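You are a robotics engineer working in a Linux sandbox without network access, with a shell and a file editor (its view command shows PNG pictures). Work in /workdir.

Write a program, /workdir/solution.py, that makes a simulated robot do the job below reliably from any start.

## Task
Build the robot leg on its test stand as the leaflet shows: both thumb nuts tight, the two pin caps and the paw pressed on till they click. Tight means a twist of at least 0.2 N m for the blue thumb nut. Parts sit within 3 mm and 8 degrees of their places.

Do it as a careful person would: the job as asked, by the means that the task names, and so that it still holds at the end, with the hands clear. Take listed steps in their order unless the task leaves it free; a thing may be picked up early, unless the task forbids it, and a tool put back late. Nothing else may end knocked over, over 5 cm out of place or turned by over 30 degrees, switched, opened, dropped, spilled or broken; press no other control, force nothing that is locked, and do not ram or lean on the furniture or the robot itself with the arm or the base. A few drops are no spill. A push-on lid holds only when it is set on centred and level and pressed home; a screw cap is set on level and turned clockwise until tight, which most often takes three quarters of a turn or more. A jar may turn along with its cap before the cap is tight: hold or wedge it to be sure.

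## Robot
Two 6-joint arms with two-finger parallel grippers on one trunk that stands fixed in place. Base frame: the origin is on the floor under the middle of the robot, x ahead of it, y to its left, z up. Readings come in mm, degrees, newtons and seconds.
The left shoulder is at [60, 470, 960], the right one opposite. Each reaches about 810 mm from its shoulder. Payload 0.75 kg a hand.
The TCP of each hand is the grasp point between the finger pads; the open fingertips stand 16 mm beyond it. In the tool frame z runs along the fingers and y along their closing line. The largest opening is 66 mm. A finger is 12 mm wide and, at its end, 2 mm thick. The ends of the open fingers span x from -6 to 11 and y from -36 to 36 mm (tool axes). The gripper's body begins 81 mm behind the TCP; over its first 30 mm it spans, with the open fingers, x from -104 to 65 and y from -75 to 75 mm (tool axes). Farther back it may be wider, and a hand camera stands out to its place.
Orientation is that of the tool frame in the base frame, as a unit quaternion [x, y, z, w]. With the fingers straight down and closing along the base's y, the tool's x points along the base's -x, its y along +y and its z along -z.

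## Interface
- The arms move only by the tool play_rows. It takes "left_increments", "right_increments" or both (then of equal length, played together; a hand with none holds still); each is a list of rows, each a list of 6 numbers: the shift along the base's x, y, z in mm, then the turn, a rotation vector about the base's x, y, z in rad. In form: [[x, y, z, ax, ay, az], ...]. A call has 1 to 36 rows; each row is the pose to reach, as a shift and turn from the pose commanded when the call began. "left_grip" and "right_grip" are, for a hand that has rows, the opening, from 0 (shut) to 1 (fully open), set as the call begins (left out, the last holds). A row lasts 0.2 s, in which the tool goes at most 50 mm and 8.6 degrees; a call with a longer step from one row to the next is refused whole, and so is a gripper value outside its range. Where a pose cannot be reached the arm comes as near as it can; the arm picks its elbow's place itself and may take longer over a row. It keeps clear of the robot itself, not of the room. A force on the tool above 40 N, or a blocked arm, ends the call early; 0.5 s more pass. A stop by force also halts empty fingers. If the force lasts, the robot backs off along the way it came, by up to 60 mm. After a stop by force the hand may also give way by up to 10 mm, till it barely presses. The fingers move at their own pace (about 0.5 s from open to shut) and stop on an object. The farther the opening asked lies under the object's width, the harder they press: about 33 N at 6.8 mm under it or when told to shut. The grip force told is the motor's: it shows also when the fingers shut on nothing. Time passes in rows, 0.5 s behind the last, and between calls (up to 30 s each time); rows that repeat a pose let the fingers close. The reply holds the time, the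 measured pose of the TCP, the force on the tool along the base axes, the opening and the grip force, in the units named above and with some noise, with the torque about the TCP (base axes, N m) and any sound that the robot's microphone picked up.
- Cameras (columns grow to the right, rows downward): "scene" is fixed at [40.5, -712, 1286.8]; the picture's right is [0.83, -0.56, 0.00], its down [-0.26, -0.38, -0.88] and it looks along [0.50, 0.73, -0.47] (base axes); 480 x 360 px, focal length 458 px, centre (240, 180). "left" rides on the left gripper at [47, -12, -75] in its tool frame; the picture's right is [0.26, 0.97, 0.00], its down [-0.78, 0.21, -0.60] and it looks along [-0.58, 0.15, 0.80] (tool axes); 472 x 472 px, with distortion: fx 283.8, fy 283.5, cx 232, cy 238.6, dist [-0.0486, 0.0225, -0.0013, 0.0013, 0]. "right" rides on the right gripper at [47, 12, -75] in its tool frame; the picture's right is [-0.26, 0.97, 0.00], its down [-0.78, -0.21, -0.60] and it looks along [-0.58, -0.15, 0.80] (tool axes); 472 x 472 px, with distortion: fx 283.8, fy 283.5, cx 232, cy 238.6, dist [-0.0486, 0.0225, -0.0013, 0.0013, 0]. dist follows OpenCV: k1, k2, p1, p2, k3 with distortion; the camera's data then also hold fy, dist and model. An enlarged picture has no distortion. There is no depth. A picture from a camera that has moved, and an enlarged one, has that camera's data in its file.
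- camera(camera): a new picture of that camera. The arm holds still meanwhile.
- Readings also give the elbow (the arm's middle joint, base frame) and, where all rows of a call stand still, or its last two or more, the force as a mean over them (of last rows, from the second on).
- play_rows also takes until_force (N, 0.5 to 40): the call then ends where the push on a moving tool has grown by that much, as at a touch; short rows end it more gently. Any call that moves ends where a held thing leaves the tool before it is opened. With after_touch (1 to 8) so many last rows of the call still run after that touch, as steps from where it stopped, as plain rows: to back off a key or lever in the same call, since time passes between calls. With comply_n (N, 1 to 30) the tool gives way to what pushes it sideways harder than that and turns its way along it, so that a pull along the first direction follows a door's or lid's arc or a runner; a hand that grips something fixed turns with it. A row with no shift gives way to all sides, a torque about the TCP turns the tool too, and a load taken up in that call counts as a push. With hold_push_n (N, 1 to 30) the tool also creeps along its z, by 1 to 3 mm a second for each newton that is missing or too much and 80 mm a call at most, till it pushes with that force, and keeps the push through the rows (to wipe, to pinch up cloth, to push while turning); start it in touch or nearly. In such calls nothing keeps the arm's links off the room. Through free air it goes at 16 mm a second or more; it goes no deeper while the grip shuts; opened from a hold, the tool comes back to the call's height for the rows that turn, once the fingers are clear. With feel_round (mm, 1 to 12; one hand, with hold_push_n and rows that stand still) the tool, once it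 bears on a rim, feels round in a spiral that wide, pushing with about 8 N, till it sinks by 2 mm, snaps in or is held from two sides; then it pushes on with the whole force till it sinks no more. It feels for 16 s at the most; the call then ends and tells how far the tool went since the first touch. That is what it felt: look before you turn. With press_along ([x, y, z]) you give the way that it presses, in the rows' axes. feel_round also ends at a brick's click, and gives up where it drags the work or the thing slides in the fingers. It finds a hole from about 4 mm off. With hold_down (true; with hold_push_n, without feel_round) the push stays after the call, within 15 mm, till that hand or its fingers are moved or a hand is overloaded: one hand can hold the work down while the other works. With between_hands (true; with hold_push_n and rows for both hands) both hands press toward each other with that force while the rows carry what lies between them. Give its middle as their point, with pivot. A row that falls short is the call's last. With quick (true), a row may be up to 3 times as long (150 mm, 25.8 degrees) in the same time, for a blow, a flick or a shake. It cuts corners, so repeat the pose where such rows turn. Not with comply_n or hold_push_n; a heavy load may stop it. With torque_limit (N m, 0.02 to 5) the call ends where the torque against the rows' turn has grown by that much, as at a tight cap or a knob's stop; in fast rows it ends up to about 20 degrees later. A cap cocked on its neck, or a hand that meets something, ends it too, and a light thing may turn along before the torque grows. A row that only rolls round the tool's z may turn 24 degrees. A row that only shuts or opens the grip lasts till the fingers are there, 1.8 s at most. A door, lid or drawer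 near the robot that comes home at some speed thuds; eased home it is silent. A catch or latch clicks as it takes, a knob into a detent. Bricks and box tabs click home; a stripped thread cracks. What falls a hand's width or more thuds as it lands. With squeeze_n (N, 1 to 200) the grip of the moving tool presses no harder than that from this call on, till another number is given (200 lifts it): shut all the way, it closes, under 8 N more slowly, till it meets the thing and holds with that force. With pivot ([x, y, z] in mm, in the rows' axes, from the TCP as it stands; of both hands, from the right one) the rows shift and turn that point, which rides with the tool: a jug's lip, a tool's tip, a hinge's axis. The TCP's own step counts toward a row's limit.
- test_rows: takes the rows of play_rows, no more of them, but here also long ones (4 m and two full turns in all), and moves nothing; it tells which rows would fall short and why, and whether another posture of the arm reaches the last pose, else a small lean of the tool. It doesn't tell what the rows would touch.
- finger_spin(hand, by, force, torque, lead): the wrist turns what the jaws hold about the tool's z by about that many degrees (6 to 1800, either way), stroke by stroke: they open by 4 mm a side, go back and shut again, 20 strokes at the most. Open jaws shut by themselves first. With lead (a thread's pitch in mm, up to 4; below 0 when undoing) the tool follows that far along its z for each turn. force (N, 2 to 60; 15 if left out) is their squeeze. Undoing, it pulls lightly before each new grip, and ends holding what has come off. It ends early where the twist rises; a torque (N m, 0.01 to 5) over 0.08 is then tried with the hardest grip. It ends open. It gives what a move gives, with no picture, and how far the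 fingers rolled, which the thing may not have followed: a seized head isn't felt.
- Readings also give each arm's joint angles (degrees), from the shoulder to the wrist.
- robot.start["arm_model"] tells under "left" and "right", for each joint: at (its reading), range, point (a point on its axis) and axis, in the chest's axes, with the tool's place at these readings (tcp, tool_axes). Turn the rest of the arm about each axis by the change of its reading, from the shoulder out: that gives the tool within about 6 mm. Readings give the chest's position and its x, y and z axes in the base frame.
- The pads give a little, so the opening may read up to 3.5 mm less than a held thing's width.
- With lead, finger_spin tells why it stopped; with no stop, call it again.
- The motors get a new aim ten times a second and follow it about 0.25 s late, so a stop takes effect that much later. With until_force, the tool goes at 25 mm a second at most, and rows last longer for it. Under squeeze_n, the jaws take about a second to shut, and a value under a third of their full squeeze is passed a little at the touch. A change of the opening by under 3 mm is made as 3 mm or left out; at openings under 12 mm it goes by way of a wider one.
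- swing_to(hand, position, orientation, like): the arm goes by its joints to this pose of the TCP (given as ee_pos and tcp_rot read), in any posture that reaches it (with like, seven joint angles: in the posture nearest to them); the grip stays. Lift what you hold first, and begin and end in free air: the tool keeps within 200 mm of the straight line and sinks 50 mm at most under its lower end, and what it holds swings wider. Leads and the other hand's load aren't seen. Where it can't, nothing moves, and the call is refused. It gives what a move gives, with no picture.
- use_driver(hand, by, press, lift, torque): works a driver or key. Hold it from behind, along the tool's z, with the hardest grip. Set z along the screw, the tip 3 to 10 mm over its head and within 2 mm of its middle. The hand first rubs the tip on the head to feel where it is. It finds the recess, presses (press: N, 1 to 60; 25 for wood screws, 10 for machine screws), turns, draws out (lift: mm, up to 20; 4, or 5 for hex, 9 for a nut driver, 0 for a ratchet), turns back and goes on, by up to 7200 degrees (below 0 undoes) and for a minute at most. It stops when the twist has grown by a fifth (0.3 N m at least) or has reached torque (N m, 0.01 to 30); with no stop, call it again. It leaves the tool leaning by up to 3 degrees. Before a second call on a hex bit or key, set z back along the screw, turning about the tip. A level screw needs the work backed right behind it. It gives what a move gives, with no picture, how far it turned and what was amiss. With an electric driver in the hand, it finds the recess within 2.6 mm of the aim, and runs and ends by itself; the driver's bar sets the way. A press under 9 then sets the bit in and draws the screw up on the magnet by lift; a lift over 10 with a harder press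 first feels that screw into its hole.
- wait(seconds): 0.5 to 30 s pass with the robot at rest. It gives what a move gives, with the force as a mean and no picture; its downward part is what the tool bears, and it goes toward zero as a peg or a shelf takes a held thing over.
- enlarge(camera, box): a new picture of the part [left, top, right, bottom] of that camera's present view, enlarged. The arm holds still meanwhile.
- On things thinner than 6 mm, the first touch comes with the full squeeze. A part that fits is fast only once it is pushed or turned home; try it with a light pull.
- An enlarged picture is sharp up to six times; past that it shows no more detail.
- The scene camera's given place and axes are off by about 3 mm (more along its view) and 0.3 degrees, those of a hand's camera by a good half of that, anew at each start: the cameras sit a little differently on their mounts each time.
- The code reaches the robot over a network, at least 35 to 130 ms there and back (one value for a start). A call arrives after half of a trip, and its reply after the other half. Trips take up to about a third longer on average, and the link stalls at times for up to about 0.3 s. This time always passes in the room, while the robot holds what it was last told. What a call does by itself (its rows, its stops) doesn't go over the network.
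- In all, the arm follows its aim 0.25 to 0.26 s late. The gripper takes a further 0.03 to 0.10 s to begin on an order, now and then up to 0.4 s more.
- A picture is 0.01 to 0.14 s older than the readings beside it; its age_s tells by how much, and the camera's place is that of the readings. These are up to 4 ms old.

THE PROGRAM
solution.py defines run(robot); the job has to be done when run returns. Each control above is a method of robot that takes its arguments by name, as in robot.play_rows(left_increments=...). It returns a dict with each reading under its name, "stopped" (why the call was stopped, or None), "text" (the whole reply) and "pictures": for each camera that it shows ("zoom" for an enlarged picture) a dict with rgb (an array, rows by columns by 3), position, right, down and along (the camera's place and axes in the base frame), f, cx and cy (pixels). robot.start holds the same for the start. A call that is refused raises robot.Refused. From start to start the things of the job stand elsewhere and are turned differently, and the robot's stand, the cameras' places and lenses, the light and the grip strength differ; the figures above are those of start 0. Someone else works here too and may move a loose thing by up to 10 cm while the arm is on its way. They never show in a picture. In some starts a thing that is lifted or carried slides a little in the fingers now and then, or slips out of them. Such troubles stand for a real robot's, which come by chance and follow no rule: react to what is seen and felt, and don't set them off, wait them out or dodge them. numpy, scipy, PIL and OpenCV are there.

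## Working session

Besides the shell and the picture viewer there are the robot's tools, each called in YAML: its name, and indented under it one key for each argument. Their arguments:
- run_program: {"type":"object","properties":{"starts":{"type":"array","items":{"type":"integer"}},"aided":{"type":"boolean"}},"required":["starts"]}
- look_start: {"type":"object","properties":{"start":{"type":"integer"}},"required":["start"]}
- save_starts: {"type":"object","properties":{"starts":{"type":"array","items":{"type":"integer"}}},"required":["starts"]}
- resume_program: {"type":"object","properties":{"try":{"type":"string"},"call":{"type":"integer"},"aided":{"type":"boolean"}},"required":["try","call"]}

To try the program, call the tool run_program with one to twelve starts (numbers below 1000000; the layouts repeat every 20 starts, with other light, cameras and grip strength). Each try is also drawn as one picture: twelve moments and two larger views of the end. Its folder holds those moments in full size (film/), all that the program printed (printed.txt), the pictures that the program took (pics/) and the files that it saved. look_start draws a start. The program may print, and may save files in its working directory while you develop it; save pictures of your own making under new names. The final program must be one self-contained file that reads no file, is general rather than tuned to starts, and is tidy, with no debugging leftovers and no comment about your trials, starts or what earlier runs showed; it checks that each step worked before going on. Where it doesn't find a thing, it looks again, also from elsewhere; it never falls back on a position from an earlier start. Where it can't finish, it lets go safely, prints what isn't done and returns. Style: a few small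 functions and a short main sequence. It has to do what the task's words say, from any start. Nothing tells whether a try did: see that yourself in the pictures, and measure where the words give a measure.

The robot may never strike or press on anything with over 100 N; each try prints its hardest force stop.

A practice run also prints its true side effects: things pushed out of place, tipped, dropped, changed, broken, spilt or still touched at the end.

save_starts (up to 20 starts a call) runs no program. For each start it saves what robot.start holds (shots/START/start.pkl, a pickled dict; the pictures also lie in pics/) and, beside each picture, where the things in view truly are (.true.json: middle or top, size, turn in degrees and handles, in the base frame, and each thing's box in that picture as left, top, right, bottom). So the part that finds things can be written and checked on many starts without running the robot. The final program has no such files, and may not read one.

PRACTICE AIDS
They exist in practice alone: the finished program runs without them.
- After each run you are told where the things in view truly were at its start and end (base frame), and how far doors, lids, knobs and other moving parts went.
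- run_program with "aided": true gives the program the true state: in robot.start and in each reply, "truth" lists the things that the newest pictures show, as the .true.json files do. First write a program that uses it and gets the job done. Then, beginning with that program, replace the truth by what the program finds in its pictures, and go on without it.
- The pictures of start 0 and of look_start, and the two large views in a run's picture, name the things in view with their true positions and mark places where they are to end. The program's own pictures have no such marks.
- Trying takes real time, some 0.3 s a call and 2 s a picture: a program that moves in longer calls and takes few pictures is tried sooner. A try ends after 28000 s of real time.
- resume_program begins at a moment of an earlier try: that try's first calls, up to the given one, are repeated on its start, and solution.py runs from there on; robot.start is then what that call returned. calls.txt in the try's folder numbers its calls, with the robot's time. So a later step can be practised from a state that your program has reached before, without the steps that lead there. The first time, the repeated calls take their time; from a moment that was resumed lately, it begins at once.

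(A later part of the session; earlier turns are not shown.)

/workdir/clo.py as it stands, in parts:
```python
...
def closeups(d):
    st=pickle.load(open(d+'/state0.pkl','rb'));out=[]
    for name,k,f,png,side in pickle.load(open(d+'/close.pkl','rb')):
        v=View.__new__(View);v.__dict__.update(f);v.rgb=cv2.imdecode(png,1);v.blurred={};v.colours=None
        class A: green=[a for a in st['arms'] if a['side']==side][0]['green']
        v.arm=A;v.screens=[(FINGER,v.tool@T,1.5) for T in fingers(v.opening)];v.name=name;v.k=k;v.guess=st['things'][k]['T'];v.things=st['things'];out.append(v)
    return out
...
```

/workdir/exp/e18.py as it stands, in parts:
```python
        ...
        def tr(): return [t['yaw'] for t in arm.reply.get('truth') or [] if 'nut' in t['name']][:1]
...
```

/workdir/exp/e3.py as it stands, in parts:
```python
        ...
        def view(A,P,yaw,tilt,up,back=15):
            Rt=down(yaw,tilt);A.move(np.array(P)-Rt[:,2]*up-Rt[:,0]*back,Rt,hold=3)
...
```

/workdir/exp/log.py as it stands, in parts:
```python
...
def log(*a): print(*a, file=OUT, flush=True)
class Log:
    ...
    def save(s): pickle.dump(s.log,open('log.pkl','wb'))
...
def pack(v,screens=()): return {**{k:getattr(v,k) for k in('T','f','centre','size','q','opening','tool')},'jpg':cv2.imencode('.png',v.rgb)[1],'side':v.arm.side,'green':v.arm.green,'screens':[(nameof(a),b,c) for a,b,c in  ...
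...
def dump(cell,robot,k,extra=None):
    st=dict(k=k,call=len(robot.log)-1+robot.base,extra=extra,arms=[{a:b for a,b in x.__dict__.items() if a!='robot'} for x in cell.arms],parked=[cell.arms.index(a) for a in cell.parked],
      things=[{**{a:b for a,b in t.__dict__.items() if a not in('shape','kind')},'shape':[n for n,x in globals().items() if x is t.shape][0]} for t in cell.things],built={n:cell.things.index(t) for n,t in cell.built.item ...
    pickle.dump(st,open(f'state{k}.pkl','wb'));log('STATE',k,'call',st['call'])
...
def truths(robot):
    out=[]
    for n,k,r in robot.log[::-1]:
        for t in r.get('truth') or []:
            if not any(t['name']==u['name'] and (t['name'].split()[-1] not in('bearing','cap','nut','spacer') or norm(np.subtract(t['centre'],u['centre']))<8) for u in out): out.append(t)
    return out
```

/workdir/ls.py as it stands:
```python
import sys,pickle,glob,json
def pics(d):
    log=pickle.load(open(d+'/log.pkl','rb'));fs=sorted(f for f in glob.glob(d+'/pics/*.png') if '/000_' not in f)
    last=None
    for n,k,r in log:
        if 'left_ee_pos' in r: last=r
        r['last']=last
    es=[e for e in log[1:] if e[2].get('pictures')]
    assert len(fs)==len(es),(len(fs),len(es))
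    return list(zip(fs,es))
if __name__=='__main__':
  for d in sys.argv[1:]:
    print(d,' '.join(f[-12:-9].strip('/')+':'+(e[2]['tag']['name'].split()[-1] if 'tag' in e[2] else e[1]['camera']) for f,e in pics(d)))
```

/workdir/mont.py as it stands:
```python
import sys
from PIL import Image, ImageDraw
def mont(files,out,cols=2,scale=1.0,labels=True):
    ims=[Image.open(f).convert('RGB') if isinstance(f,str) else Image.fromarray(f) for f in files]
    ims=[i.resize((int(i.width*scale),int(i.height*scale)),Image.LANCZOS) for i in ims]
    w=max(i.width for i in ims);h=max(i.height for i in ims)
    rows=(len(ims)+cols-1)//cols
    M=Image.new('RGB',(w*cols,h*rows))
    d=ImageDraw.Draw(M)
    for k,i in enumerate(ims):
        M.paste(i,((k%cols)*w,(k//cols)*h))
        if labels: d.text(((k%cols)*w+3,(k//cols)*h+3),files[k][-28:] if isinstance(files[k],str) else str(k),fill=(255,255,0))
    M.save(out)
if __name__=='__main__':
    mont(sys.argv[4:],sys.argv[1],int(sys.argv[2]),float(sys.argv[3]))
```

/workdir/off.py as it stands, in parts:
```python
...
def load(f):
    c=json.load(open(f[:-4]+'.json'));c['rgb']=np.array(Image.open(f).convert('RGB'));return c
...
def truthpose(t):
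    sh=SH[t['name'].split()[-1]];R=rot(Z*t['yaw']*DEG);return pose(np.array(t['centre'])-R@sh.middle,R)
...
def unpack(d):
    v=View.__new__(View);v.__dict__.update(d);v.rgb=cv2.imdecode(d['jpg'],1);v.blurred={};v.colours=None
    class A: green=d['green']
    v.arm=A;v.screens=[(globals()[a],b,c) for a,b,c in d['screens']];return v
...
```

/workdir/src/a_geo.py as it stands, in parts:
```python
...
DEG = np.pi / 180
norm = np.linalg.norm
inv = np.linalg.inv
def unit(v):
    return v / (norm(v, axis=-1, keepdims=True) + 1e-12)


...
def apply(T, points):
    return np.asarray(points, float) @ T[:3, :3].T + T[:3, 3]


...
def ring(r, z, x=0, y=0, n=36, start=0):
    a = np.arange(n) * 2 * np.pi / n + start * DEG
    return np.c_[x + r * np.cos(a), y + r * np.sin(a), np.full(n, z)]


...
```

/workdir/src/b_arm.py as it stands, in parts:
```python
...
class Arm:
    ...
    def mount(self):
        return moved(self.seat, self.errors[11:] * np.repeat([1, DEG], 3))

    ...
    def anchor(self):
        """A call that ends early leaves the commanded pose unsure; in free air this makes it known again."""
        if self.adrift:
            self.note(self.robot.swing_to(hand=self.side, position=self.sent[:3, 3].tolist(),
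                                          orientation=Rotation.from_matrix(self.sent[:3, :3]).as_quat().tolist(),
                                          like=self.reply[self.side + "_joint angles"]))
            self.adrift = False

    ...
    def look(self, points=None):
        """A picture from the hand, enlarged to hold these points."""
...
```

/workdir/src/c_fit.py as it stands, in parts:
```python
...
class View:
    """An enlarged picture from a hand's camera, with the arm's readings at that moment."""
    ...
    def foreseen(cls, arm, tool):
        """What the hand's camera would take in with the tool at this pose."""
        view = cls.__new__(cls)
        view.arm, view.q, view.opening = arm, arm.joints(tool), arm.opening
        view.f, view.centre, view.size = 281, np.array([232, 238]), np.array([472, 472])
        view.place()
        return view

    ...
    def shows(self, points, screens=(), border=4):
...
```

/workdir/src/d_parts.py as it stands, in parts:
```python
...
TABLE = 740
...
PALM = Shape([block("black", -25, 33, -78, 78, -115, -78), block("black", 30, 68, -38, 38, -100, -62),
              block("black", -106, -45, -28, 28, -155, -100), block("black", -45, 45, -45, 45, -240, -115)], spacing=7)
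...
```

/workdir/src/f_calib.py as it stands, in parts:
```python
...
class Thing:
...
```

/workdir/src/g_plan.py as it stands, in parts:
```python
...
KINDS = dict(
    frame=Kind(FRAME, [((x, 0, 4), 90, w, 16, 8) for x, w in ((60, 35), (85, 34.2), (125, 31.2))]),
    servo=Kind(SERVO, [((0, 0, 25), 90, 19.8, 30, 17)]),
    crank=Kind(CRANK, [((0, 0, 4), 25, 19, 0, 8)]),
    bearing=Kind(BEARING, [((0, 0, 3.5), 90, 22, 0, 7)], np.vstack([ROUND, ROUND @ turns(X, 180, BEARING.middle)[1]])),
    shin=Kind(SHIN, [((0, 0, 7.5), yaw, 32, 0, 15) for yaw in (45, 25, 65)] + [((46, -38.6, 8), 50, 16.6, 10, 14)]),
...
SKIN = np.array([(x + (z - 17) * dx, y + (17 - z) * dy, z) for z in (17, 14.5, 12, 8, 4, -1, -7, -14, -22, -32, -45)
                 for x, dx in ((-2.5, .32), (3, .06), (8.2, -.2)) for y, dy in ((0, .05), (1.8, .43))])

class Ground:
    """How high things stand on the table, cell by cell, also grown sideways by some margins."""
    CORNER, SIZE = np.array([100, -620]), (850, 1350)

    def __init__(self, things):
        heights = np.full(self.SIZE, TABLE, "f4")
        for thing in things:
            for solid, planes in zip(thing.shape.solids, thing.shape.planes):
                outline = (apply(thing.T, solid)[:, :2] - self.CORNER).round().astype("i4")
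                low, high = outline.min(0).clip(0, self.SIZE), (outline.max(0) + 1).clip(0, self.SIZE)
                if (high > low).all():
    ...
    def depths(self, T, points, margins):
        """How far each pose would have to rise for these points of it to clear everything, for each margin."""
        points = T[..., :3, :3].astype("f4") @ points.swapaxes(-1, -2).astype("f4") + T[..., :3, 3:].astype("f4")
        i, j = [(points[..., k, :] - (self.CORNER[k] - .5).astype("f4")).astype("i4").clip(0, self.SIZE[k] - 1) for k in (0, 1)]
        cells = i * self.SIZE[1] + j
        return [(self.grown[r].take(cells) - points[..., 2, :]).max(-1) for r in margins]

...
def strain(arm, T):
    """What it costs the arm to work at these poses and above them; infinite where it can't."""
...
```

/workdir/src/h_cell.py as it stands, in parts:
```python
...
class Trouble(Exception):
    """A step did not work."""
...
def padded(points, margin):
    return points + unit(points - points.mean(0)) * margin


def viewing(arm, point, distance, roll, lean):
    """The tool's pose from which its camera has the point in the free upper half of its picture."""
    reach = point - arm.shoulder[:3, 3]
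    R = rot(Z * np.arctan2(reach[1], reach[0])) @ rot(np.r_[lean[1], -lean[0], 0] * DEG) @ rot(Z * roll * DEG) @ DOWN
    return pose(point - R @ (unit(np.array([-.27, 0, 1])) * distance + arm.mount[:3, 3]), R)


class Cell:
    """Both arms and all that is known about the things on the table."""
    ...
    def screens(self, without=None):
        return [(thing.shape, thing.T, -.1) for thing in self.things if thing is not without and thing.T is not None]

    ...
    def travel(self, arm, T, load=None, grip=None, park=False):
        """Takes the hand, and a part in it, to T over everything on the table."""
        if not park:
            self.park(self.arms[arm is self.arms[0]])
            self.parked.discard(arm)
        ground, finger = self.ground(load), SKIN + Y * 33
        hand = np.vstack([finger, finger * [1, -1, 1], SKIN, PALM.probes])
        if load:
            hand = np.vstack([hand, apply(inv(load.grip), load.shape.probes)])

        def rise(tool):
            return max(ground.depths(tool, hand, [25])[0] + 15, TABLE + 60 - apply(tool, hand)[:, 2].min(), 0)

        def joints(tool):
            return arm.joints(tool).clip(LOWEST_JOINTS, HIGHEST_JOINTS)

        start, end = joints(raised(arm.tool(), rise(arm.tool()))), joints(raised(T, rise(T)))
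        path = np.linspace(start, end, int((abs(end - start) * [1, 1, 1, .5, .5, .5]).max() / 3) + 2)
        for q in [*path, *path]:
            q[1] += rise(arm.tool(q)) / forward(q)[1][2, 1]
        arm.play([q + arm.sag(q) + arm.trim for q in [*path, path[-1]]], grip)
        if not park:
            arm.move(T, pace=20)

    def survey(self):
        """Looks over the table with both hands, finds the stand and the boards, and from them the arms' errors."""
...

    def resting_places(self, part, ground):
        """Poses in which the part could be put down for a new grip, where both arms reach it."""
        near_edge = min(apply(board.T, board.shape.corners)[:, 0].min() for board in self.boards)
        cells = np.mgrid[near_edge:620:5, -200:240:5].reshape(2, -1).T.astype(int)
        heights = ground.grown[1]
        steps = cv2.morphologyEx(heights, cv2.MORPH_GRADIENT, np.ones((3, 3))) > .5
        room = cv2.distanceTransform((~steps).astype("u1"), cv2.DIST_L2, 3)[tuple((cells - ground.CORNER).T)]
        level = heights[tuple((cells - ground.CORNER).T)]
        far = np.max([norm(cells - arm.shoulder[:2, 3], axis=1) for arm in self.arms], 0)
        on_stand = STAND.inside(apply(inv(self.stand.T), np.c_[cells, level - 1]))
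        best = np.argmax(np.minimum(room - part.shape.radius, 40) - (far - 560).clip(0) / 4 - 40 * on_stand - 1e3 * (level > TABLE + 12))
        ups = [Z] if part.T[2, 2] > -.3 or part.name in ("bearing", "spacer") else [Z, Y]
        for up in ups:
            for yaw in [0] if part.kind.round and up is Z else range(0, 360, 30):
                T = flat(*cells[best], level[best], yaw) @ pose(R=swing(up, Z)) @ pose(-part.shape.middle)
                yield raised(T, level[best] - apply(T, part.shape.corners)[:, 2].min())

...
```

View /workdir/start0/pics/000_scene.png

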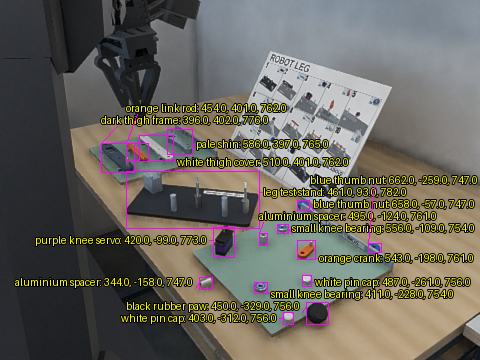

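```bash
cd /workdir && python - <<'E'
import re
def sub(f,a,b,n=1):
    s=open(f).read();assert a in s,(f,a);open(f,'w').write(s.replace(a,b,n))
sub('src/h_cell.py','''def viewing(arm, point, distance, roll, lean):
    """The tool's pose from which its camera has the point in the free upper half of its picture."""''','''def viewing(arm, point, distance, roll, lean, ray=(-.27, 0, 1)):
    """The tool's pose from which its camera sees the point along this ray of the tool."""''')
sub('src/h_cell.py','unit(np.array([-.27, 0, 1]))','unit(np.array(ray))')
sub('src/h_cell.py','''        ground, finger = self.ground(load), SKIN + Y * 33
        hand = np.vstack([finger, finger * [1, -1, 1], SKIN, PALM.probes])
        if load:
            hand = np.vstack([hand, apply(inv(load.grip), load.shape.probes)])
''','''        arm.anchor()
        ground, hand = self.ground(load), np.vstack([HAND, apply(inv(load.grip), load.shape.probes)]) if load else HAND
''')
sub('src/g_plan.py','''

class Ground:''','''HAND = np.vstack([SKIN, SKIN + Y * 33, SKIN * [1, -1, 1] - Y * 33, PALM.probes])


class Ground:''')
sub('src/h_cell.py','''    def resting_places(''','''    def observe(self, points, other=None, without=None):
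        """A close, slanting picture of these points past the other things, from another side than an other view."""
        centre, ground, choices = points.mean(0), self.ground(), []
        distance = max(165, 2 * norm(points - centre, axis=1).max())
        for arm in self.arms:
            tools = np.array([viewing(arm, centre, distance * k, roll, (lean, 0), arm.mount[:3, 2])
                              for k in (1, 1.3, 1.7) for roll in range(0, 360, 20) for lean in range(-15, 50, 15)])
            eyes = (tools @ arm.mount)[:, :3, 3]
            sights = unit(eyes - centre)
            costs = strain(arm, tools) + 20 * (sights[:, 2] - .78) ** 2 + norm(eyes - centre, axis=1) / 150
            costs += .3 * (arm in self.parked) + 1e3 * (ground.depths(tools, HAND, [10])[0] > -12)
            if other:
                costs += 10 * (sights @ unit(other.T[:3, 3] - centre) - .6).clip(0)
            choices += [(cost, arm, tool) for cost, tool in zip(costs, tools) if cost < 1e3]

        def cost(choice):
            return choice[0] - 4 * View.foreseen(*choice[1:]).shows(points, self.screens(without)).mean()

        if not choices:
            raise Trouble("no hand can look there")
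        _, arm, tool = min(sorted(choices, key=lambda choice: choice[0])[:60], key=cost)
        self.travel(arm, tool, grip=66)
        return arm.look(padded(points, 12))

    def resting_places(''')
E
cat > exp/e19.py <<'E'
def run(robot):
    robot=Log(robot)
    try:
        cell=Cell(robot);views=cell.survey();cell.built={};out=[];tr=[t for t in truths(robot) if t['name'].split()[-1] in KINDS];rng=np.random.default_rng(0)
        pickle.dump([pack(v) for v in views],open('survey.pkl','wb'));dump(cell,robot,0)
        for t in tr:
            p=Thing(t['name'].split()[-1],KINDS[t['name'].split()[-1]].shape,truthpose(t));p.t=t;cell.things.append(p)
        for p in cell.things[4:]:
            pts=apply(p.T,p.shape.probes[::5]) if p.shape.radius>50 else ring(25,TABLE+16,*(np.array(p.t['centre'])[:2]+rng.normal(size=2)*2),n=12)
            t=time.time();a=cell.observe(pts,None,p);b=cell.observe(pts,a,p)
            now=min([u for u in truths(robot) if u['name']==p.t['name']],key=lambda u:norm(np.subtract(u['centre'],p.t['centre'])))
            s=[unit(v.T[:3,3]-pts.mean(0)) for v in(a,b)]
            log(p.name,a.arm.side,b.arm.side,np.arccos([s[0][2],s[1][2],s[0]@s[1]])/DEG,[round(norm(v.T[:3,3]-pts.mean(0))) for v in(a,b)],np.subtract(now['centre'],p.t['centre']),round(time.time()-t))
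            out.append((p.name,now,pts,pack(a),pack(b)))
        pickle.dump(out,open('close.pkl','wb'))
    finally: robot.save()
E
./mk e19; python - <<'E'
import pickle
t=pickle.load(open('/workdir/shots/12/tr.pkl','rb'));print(type(t),len(t));print(str(t)[:900])
E
```

```text
<class 'list'> 16
[{'name': 'leg test stand', 'centre': [457.0, 69.0, 782.0], 'size': [280.0, 136.0, 84.0], 'yaw': -22.0, 'tilt': 0, 'foot_top_z': [740.0, 824.0], 'box': [164, 145, 301, 199]}, {'name': 'dark thigh frame', 'centre': [354.0, 358.0, 776.0], 'size': [195.0, 35.0, 34.0], 'yaw': -93.0, 'tilt': 0, 'foot_top_z': [759.0, 792.0], 'box': [139, 125, 164, 153]}, {'name': 'purple knee servo', 'centre': [334.0, -97.0, 762.0], 'size': [54.0, 20.0, 44.0], 'yaw': -47.0, 'tilt': 0, 'foot_top_z': [740.0, 784.0], 'box': [189, 211, 221, 235]}, {'name': 'orange crank', 'centre': [304.0, -158.0, 758.0], 'size': [28.0, 42.0, 21.0], 'yaw': 91.0, 'tilt': 24, 'foot_top_z': [740.0, 776.0], 'box': [191, 237, 213, 259]}, {'name': 'small knee bearing', 'centre': [372.0, -266.0, 754.0], 'size': [22.0, 22.0, 7.0], 'yaw': -57.0, 'tilt': 0, 'foot_top_z': [751.0, 758.0], 'box': [259, 266, 274, 278]}, {'name': 'small knee bea
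```

run_program:
  starts: [51,52,53,54,57,59]
  aided: true

```text
start 51: the program ran to its end; ended at 473 s after 168 calls; force stops 0; side effects: none; picture: runs/029_start51/film.png
truly, at the start (base frame, mm): leg test stand middle [487.0, 150.0, 782.0], turned -82.0 degrees; dark thigh frame middle [353.0, 446.0, 776.0], turned -90.0 degrees; purple knee servo middle [453.0, -172.0, 773.0], turned -12.0 degrees; orange crank middle [489.0, -87.0, 761.0], turned 67.0 degrees; small knee bearing middle [328.0, 22.0, 743.0], turned -86.0 degrees; small knee bearing middle [378.0, -213.0, 754.0], turned 119.0 degrees; pale shin middle [543.0, 443.0, 765.0], turned -50.0 degrees; orange link rod middle [411.0, 445.0, 762.0], turned -90.0 degrees; aluminium spacer middle [371.0, -84.0, 761.0], turned -66.0 degrees; aluminium spacer middle [483.0, -214.0, 761.0], turned 140.0 degrees; white thigh cover middle [467.0, 446.0, 762.0], turned -90.0 degrees; white pin cap middle [323.0, -99.0, 756.0], turned 33.0 degrees; white pin cap middle [305.0, -253.0, 745.0], turned 89.0 degrees; blue thumb nut middle [576.0, -44.0, 758.0], turned -15.0 degrees; blue thumb nut middle [569.0, -243.0, 758.0], turned 138.0 degrees; black rubber paw middle [480.0, -312.0, 749.0], turned 94.0 degrees
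truly, at the end (base frame, mm): leg test stand middle [487.0, 150.0, 782.0], turned -82.0 degrees; dark thigh frame middle [353.0, 446.0, 776.0], turned -90.0 degrees; purple knee servo middle [453.0, -172.0, 773.0], turned -12.0 degrees; orange crank middle [489.0, -87.0, 761.0], turned 67.0 degrees; small knee bearing middle [328.0, 22.0, 743.0], turned -86.0 degrees; small knee bearing middle [378.0, -213.0, 754.0], turned 119.0 degrees; pale shin middle [543.0, 443.0, 765.0], turned -50.0 degrees; orange link rod middle [411.0, 445.0, 762.0], turned -90.0 degrees; aluminium spacer middle [371.0, -84.0, 761.0], turned -66.0 degrees; aluminium spacer middle [483.0, -214.0, 761.0], turned 140.0 degrees; white thigh cover middle [467.0, 446.0, 762.0], turned -90.0 degrees; white pin cap middle [323.0, -99.0, 756.0], turned 33.0 degrees; white pin cap middle [305.0, -253.0, 745.0], turned 89.0 degrees; blue thumb nut middle [576.0, -44.0, 758.0], turned -15.0 degrees; blue thumb nut middle [569.0, -243.0, 758.0], turned 138.0 degrees; black rubber paw middle [480.0, -312.0, 749.0], turned 94.0 degrees

start 52: the program ran to its end; ended at 456 s after 167 calls; force stops 0; side effects: none; picture: runs/029_start52/film.png
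truly, at the start (base frame, mm): leg test stand middle [457.0, 69.0, 782.0], turned -22.0 degrees; dark thigh frame middle [354.0, 358.0, 776.0], turned -93.0 degrees; purple knee servo middle [334.0, -97.0, 762.0], turned -47.0 degrees; orange crank middle [304.0, -158.0, 758.0], turned 91.0 degrees; small knee bearing middle [372.0, -266.0, 754.0], turned -57.0 degrees; small knee bearing middle [426.0, -113.0, 749.0], turned -66.0 degrees; pale shin middle [543.0, 345.0, 765.0], turned -53.0 degrees; orange link rod middle [412.0, 354.0, 762.0], turned -93.0 degrees; aluminium spacer middle [353.0, -305.0, 761.0], turned -63.0 degrees; white thigh cover middle [468.0, 352.0, 762.0], turned -93.0 degrees; white pin cap middle [350.0, -367.0, 756.0], turned -130.0 degrees; blue thumb nut middle [570.0, -205.0, 758.0], turned 137.0 degrees; blue thumb nut middle [624.0, -262.0, 747.0], turned -151.0 degrees; black rubber paw middle [443.0, -383.0, 755.0], turned -31.0 degrees; leg fittings board middle [455.0, -245.0, 753.0], turned -90.0 degrees; leg frame board middle [456.0, 352.0, 753.0], turned -93.0 degrees
truly, at the end (base frame, mm): leg test stand middle [457.0, 69.0, 782.0], turned -22.0 degrees; dark thigh frame middle [354.0, 358.0, 776.0], turned -93.0 degrees; purple knee servo middle [334.0, -97.0, 762.0], turned -47.0 degrees; orange crank middle [304.0, -158.0, 758.0], turned 91.0 degrees; small knee bearing middle [372.0, -266.0, 754.0], turned -57.0 degrees; small knee bearing middle [426.0, -113.0, 749.0], turned -66.0 degrees; pale shin middle [543.0, 345.0, 765.0], turned -53.0 degrees; orange link rod middle [412.0, 354.0, 762.0], turned -93.0 degrees; aluminium spacer middle [353.0, -305.0, 761.0], turned -63.0 degrees; white thigh cover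 middle [468.0, 352.0, 762.0], turned -93.0 degrees; white pin cap middle [350.0, -367.0, 756.0], turned -130.0 degrees; blue thumb nut middle [570.0, -205.0, 758.0], turned 137.0 degrees; blue thumb nut middle [624.0, -262.0, 747.0], turned -151.0 degrees; black rubber paw middle [443.0, -383.0, 755.0], turned -31.0 degrees; leg fittings board middle [455.0, -245.0, 753.0], turned -90.0 degrees; leg frame board middle [456.0, 352.0, 753.0], turned -93.0 degrees

start 53: the program ran to its end; ended at 434 s after 164 calls; force stops 0; side effects: none; picture: runs/029_start53/film.png
truly, at the start (base frame, mm): leg test stand middle [545.0, 35.0, 782.0], turned -168.0 degrees; dark thigh frame middle [448.0, 350.0, 776.0], turned -95.0 degrees; purple knee servo middle [511.0, -253.0, 773.0], turned 34.0 degrees; orange crank middle [395.0, -278.0, 756.0], turned -116.0 degrees; small knee bearing middle [590.0, -212.0, 754.0], turned 174.0 degrees; small knee bearing middle [471.0, -121.0, 754.0], turned -96.0 degrees; pale shin middle [636.0, 330.0, 765.0], turned -55.0 degrees; orange link rod middle [505.0, 344.0, 762.0], turned -95.0 degrees; aluminium spacer middle [574.0, -129.0, 761.0], turned 84.0 degrees; aluminium spacer middle [572.0, -257.0, 761.0], turned 151.0 degrees; white thigh cover middle [561.0, 340.0, 762.0], turned -95.0 degrees; white pin cap middle [386.0, -154.0, 745.0], turned 158.0 degrees; white pin cap middle [622.0, -384.0, 745.0], turned 96.0 degrees; blue thumb nut middle [653.0, -201.0, 758.0], turned 78.0 degrees; blue thumb nut middle [640.0, -245.0, 758.0], turned -90.0 degrees; black rubber paw middle [517.0, -366.0, 760.0], turned -101.0 degrees
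truly, at the end (base frame, mm): leg test stand middle [545.0, 35.0, 782.0], turned -168.0 degrees; dark thigh frame middle [448.0, 350.0, 776.0], turned -95.0 degrees; purple knee servo middle [511.0, -253.0, 773.0], turned 34.0 degrees; orange crank middle [395.0, -278.0, 756.0], turned -116.0 degrees; small knee bearing middle [590.0, -212.0, 754.0], turned 174.0 degrees; small knee bearing middle [471.0, -121.0, 754.0], turned -96.0 degrees; pale shin middle [636.0, 330.0, 765.0], turned -55.0 degrees; orange link rod middle [505.0, 344.0, 762.0], turned -95.0 degrees; aluminium spacer middle [574.0, -129.0, 761.0], turned 84.0 degrees; aluminium spacer middle [572.0, -257.0, 761.0], turned 151.0 degrees; white thigh cover middle [561.0, 340.0, 762.0], turned -95.0 degrees; white pin cap middle [386.0, -154.0, 745.0], turned 158.0 degrees; white pin cap middle [622.0, -384.0, 745.0], turned 96.0 degrees; blue thumb nut middle [640.0, -245.0, 758.0], turned -90.0 degrees; black rubber paw middle [517.0, -366.0, 760.0], turned -101.0 degrees; leg fittings board middle [555.0, -245.0, 753.0], turned -90.0 degrees

start 54: the program ran to its end; ended at 398 s after 159 calls; force stops 0; side effects: none; picture: runs/029_start54/film.png
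truly, at the start (base frame, mm): leg test stand middle [515.0, 50.0, 782.0], turned -90.0 degrees; dark thigh frame middle [397.0, 338.0, 776.0], turned -89.0 degrees; purple knee servo middle [379.0, -82.0, 762.0], turned 28.0 degrees; orange crank middle [366.0, -281.0, 761.0], turned -173.0 degrees; small knee bearing middle [518.0, -249.0, 754.0], turned 2.0 degrees; small knee bearing middle [413.0, -132.0, 754.0], turned -90.0 degrees; pale shin middle [586.0, 337.0, 765.0], turned -49.0 degrees; orange link rod middle [455.0, 338.0, 762.0], turned -89.0 degrees; aluminium spacer middle [377.0, -133.0, 761.0], turned 122.0 degrees; aluminium spacer middle [553.0, -251.0, 761.0], turned 178.0 degrees; white thigh cover middle [511.0, 339.0, 762.0], turned -89.0 degrees; white pin cap middle [354.0, -229.0, 745.0], turned 155.0 degrees; white pin cap middle [614.0, -384.0, 745.0], turned 25.0 degrees; blue thumb nut middle [614.0, -111.0, 751.0], turned -66.0 degrees; blue thumb nut middle [593.0, -320.0, 758.0], turned -174.0 degrees; black rubber paw middle [401.0, -338.0, 760.0], turned -150.0 degrees
truly, at the end (base frame, mm): leg test stand middle [515.0, 50.0, 782.0], turned -90.0 degrees; dark thigh frame middle [397.0, 338.0, 776.0], turned -89.0 degrees; purple knee servo middle [379.0, -82.0, 762.0], turned 28.0 degrees; orange crank middle [366.0, -281.0, 761.0], turned -173.0 degrees; small knee bearing middle [518.0, -249.0, 754.0], turned 2.0 degrees; small knee bearing middle [413.0, -132.0, 754.0], turned -90.0 degrees; pale shin middle [586.0, 337.0, 765.0], turned -49.0 degrees; orange link rod middle [455.0, 338.0, 762.0], turned -89.0 degrees; aluminium spacer middle [377.0, -133.0, 761.0], turned 122.0 degrees; aluminium spacer middle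 [553.0, -251.0, 761.0], turned 178.0 degrees; white thigh cover middle [511.0, 339.0, 762.0], turned -89.0 degrees; white pin cap middle [354.0, -229.0, 745.0], turned 155.0 degrees; white pin cap middle [614.0, -384.0, 745.0], turned 25.0 degrees; blue thumb nut middle [614.0, -111.0, 751.0], turned -66.0 degrees; blue thumb nut middle [593.0, -320.0, 758.0], turned -174.0 degrees; black rubber paw middle [401.0, -338.0, 760.0], turned -150.0 degrees

start 57: the program ran to its end; ended at 434 s after 164 calls; force stops 0; side effects: none; picture: runs/029_start57/film.png
truly, at the start (base frame, mm): leg test stand middle [488.0, 167.0, 782.0], turned -3.0 degrees; dark thigh frame middle [399.0, 443.0, 776.0], turned -96.0 degrees; purple knee servo middle [341.0, -165.0, 762.0], turned 122.0 degrees; orange crank middle [431.0, -41.0, 761.0], turned 72.0 degrees; small knee bearing middle [518.0, -23.0, 754.0], turned -117.0 degrees; small knee bearing middle [509.0, -157.0, 754.0], turned 89.0 degrees; pale shin middle [587.0, 419.0, 765.0], turned -56.0 degrees; orange link rod middle [456.0, 436.0, 762.0], turned -96.0 degrees; aluminium spacer middle [414.0, 31.0, 750.0], turned 42.0 degrees; aluminium spacer middle [428.0, -104.0, 761.0], turned -119.0 degrees; white thigh cover middle [512.0, 431.0, 762.0], turned -96.0 degrees; white pin cap middle [350.0, -73.0, 745.0], turned 94.0 degrees; white pin cap middle [356.0, -233.0, 748.0], turned 91.0 degrees; blue thumb nut middle [676.0, -112.0, 747.0], turned 49.0 degrees; blue thumb nut middle [621.0, -259.0, 758.0], turned -77.0 degrees; black rubber paw middle [510.0, -280.0, 756.0], turned -7.0 degrees
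truly, at the end (base frame, mm): leg test stand middle [488.0, 167.0, 782.0], turned -3.0 degrees; dark thigh frame middle [399.0, 443.0, 776.0], turned -96.0 degrees; purple knee servo middle [341.0, -165.0, 762.0], turned 122.0 degrees; orange crank middle [486.0, -104.0, 761.0], turned 81.0 degrees; small knee bearing middle [518.0, -23.0, 754.0], turned -117.0 degrees; small knee bearing middle [509.0, -157.0, 754.0], turned 89.0 degrees; pale shin middle [587.0, 419.0, 765.0], turned -56.0 degrees; orange link rod middle [456.0, 436.0, 762.0], turned -96.0 degrees; aluminium spacer middle [414.0, 31.0, 750.0], turned 42.0 degrees; aluminium spacer middle [428.0, -104.0, 761.0], turned -119.0 degrees; white thigh cover middle [512.0, 431.0, 762.0], turned -96.0 degrees; white pin cap middle [356.0, -233.0, 748.0], turned 91.0 degrees; blue thumb nut middle [676.0, -112.0, 747.0], turned 49.0 degrees; blue thumb nut middle [621.0, -259.0, 758.0], turned -77.0 degrees; black rubber paw middle [510.0, -280.0, 756.0], turned -7.0 degrees; leg fittings board middle [505.0, -145.0, 753.0], turned -90.0 degrees

start 59: the program ran to its end; ended at 453 s after 168 calls; force stops 0; side effects: none; picture: runs/029_start59/film.png
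truly, at the start (base frame, mm): leg test stand middle [439.0, 69.0, 782.0], turned -167.0 degrees; dark thigh frame middle [353.0, 346.0, 776.0], turned -90.0 degrees; purple knee servo middle [409.0, -79.0, 765.0], turned 89.0 degrees; orange crank middle [369.0, -272.0, 761.0], turned -76.0 degrees; small knee bearing middle [294.0, -146.0, 743.0], turned -46.0 degrees; small knee bearing middle [509.0, -183.0, 754.0], turned 91.0 degrees; pale shin middle [543.0, 343.0, 765.0], turned -50.0 degrees; orange link rod middle [411.0, 345.0, 762.0], turned -90.0 degrees; aluminium spacer middle [423.0, -310.0, 761.0], turned 59.0 degrees; aluminium spacer middle [497.0, -125.0, 761.0], turned -108.0 degrees; white thigh cover middle [467.0, 346.0, 762.0], turned -90.0 degrees; white pin cap middle [460.0, -183.0, 756.0], turned 119.0 degrees; white pin cap middle [573.0, -377.0, 748.0], turned -2.0 degrees; blue thumb nut middle [630.0, -191.0, 747.0], turned -44.0 degrees; blue thumb nut middle [624.0, -259.0, 747.0], turned 163.0 degrees; black rubber paw middle [342.0, -347.0, 760.0], turned -71.0 degrees
truly, at the end (base frame, mm): leg test stand middle [439.0, 69.0, 782.0], turned -167.0 degrees; dark thigh frame middle [353.0, 346.0, 776.0], turned -90.0 degrees; purple knee servo middle [409.0, -79.0, 765.0], turned 89.0 degrees; orange crank middle [369.0, -272.0, 761.0], turned -76.0 degrees; small knee bearing middle [294.0, -146.0, 743.0], turned -46.0 degrees; pale shin middle [543.0, 343.0, 765.0], turned -50.0 degrees; orange link rod middle [411.0, 345.0, 762.0], turned -90.0 degrees; white thigh cover middle [467.0, 346.0, 762.0], turned -90.0 degrees; white pin cap middle [460.0, -183.0, 756.0], turned 119.0 degrees; white pin cap middle [573.0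, -377.0, 748.0], turned -2.0 degrees; blue thumb nut middle [630.0, -191.0, 747.0], turned -44.0 degrees; blue thumb nut middle [624.0, -259.0, 747.0], turned 163.0 degrees; black rubber paw middle [342.0, -347.0, 760.0], turned -71.0 degrees; leg fittings board middle [455.0, -245.0, 753.0], turned -90.0 degrees; leg frame board middle [455.0, 345.0, 753.0], turned -90.0 degrees
```

```bash
cd /workdir && cut -c1-90 runs/029_start52/out.txt | sed 's/  */ /g' | head -20; grep -c . runs/029*/out.txt; grep -h STOP runs/029*/out.txt | cut -c1-150 | head -5
cat > cl2.py <<'E'
from off import *
def sheet(vs,f,cols=6,px=330):
    ims=[cv2.resize(x if isinstance(x,np.ndarray) else x.rgb,(px,px),interpolation=cv2.INTER_AREA) for x in vs]
    while len(ims)%cols: ims.append(ims[0]*0)
    cv2.imwrite(f,np.vstack([np.hstack(ims[i:i+cols]) for i in range(0,len(ims),cols)])[...,::-1])
C=[]
for d in sorted(glob.glob('/workdir/runs/029_*')):
    s=int(d.split('start')[1]);tr=pickle.load(open(f'/workdir/shots/{s%20}/tr.pkl','rb'));st=pickle.load(open(d+'/state0.pkl','rb'))
    for name,t,pts,a,b in pickle.load(open(d+'/close.pkl','rb')):
        u=min([u for u in tr if u['name']==t['name']],key=lambda u:norm(np.subtract(u['centre'],t['centre'])))
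        C.append(dict(s=s,name=name,t=t,tilt=u.get('tilt'),pts=pts,a=a,b=b,things=[Thing(x['name'],globals()[x['shape']],x['T']) for x in st['things']]))
E
python - <<'E'
from cl2 import *
odd=[c for c in C if c['tilt']>3];print([(c['s'],c['name'],c['tilt']) for c in odd]);print(C[0]['a']['size'],C[0]['t'])
sheet([unpack(c[k]) for c in odd for k in 'ab'],'v/a.png',8,220)
E
```

```text
agreed 28 28 [626.5 54. ]
STATE 0 call 55
frame left left [37. 36.3 68.3] [195, 199] [0. 0. 0.] 10
servo left left [39.2 37.9 72.2] [169, 164] [0. 0. 0.] 10
crank right right [37.2 36.8 63.3] [165, 164] [0. 0. 0.] 15
bearing right right [35.9 36.3 52.7] [164, 164] [0. 0. 0.] 12
bearing right right [36.4 36.3 54.1] [166, 167] [0. 0. 0.] 10
shin left left [35.9 37. 68.2] [167, 165] [0. 0. 0.] 8
rod left left [36.6 36.7 54.6] [164, 165] [0. 0. 0.] 6
spacer right right [36.6 36.7 55.2] [164, 165] [0. 0. 0.] 13
spacer right right [36.2 36.7 54. ] [163, 162] [0. 0. 0.] 11
cover left left [36.1 37.2 62.1] [200, 201] [0. 0. 0.] 8
cap right right [36.5 36.4 54.6] [168, 165] [0. 0. 0.] 10
cap right right [36.5 36.8 54.2] [163, 164] [0. 0. 0.] 9
nut right right [36.4 36.3 71.3] [163, 165] [0. 0. 0.] 7
nut right right [35.7 35.4 51.9] [166, 167] [0. 0. 0.] 5
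paw right right [36.2 36.5 53.4] [165, 164] [0. 0. 0.] 8
runs/029_start51/out.txt:17
runs/029_start52/out.txt:17
runs/029_start53/out.txt:17
runs/029_start54/out.txt:17
runs/029_start57/out.txt:17
runs/029_start59/out.txt:17
[(51, 'paw', 180), (52, 'crank', 24), (52, 'bearing', 44), (52, 'spacer', 90), (52, 'paw', 25), (53, 'crank', 17), (53, 'cap', 180), (54, 'nut', 55), (57, 'cap', 90), (57, 'paw', 31), (59, 'servo', 75), (59, 'bearing', 180), (59, 'cap', 90)]
[472 472] {'name': 'dark thigh frame', 'centre': [353.0, 446.0, 776.0], 'size': [195.0, 35.0, 34.0], 'yaw': -90.0, 'tilt': 0, 'foot_top_z': [759.0, 792.0]}
```

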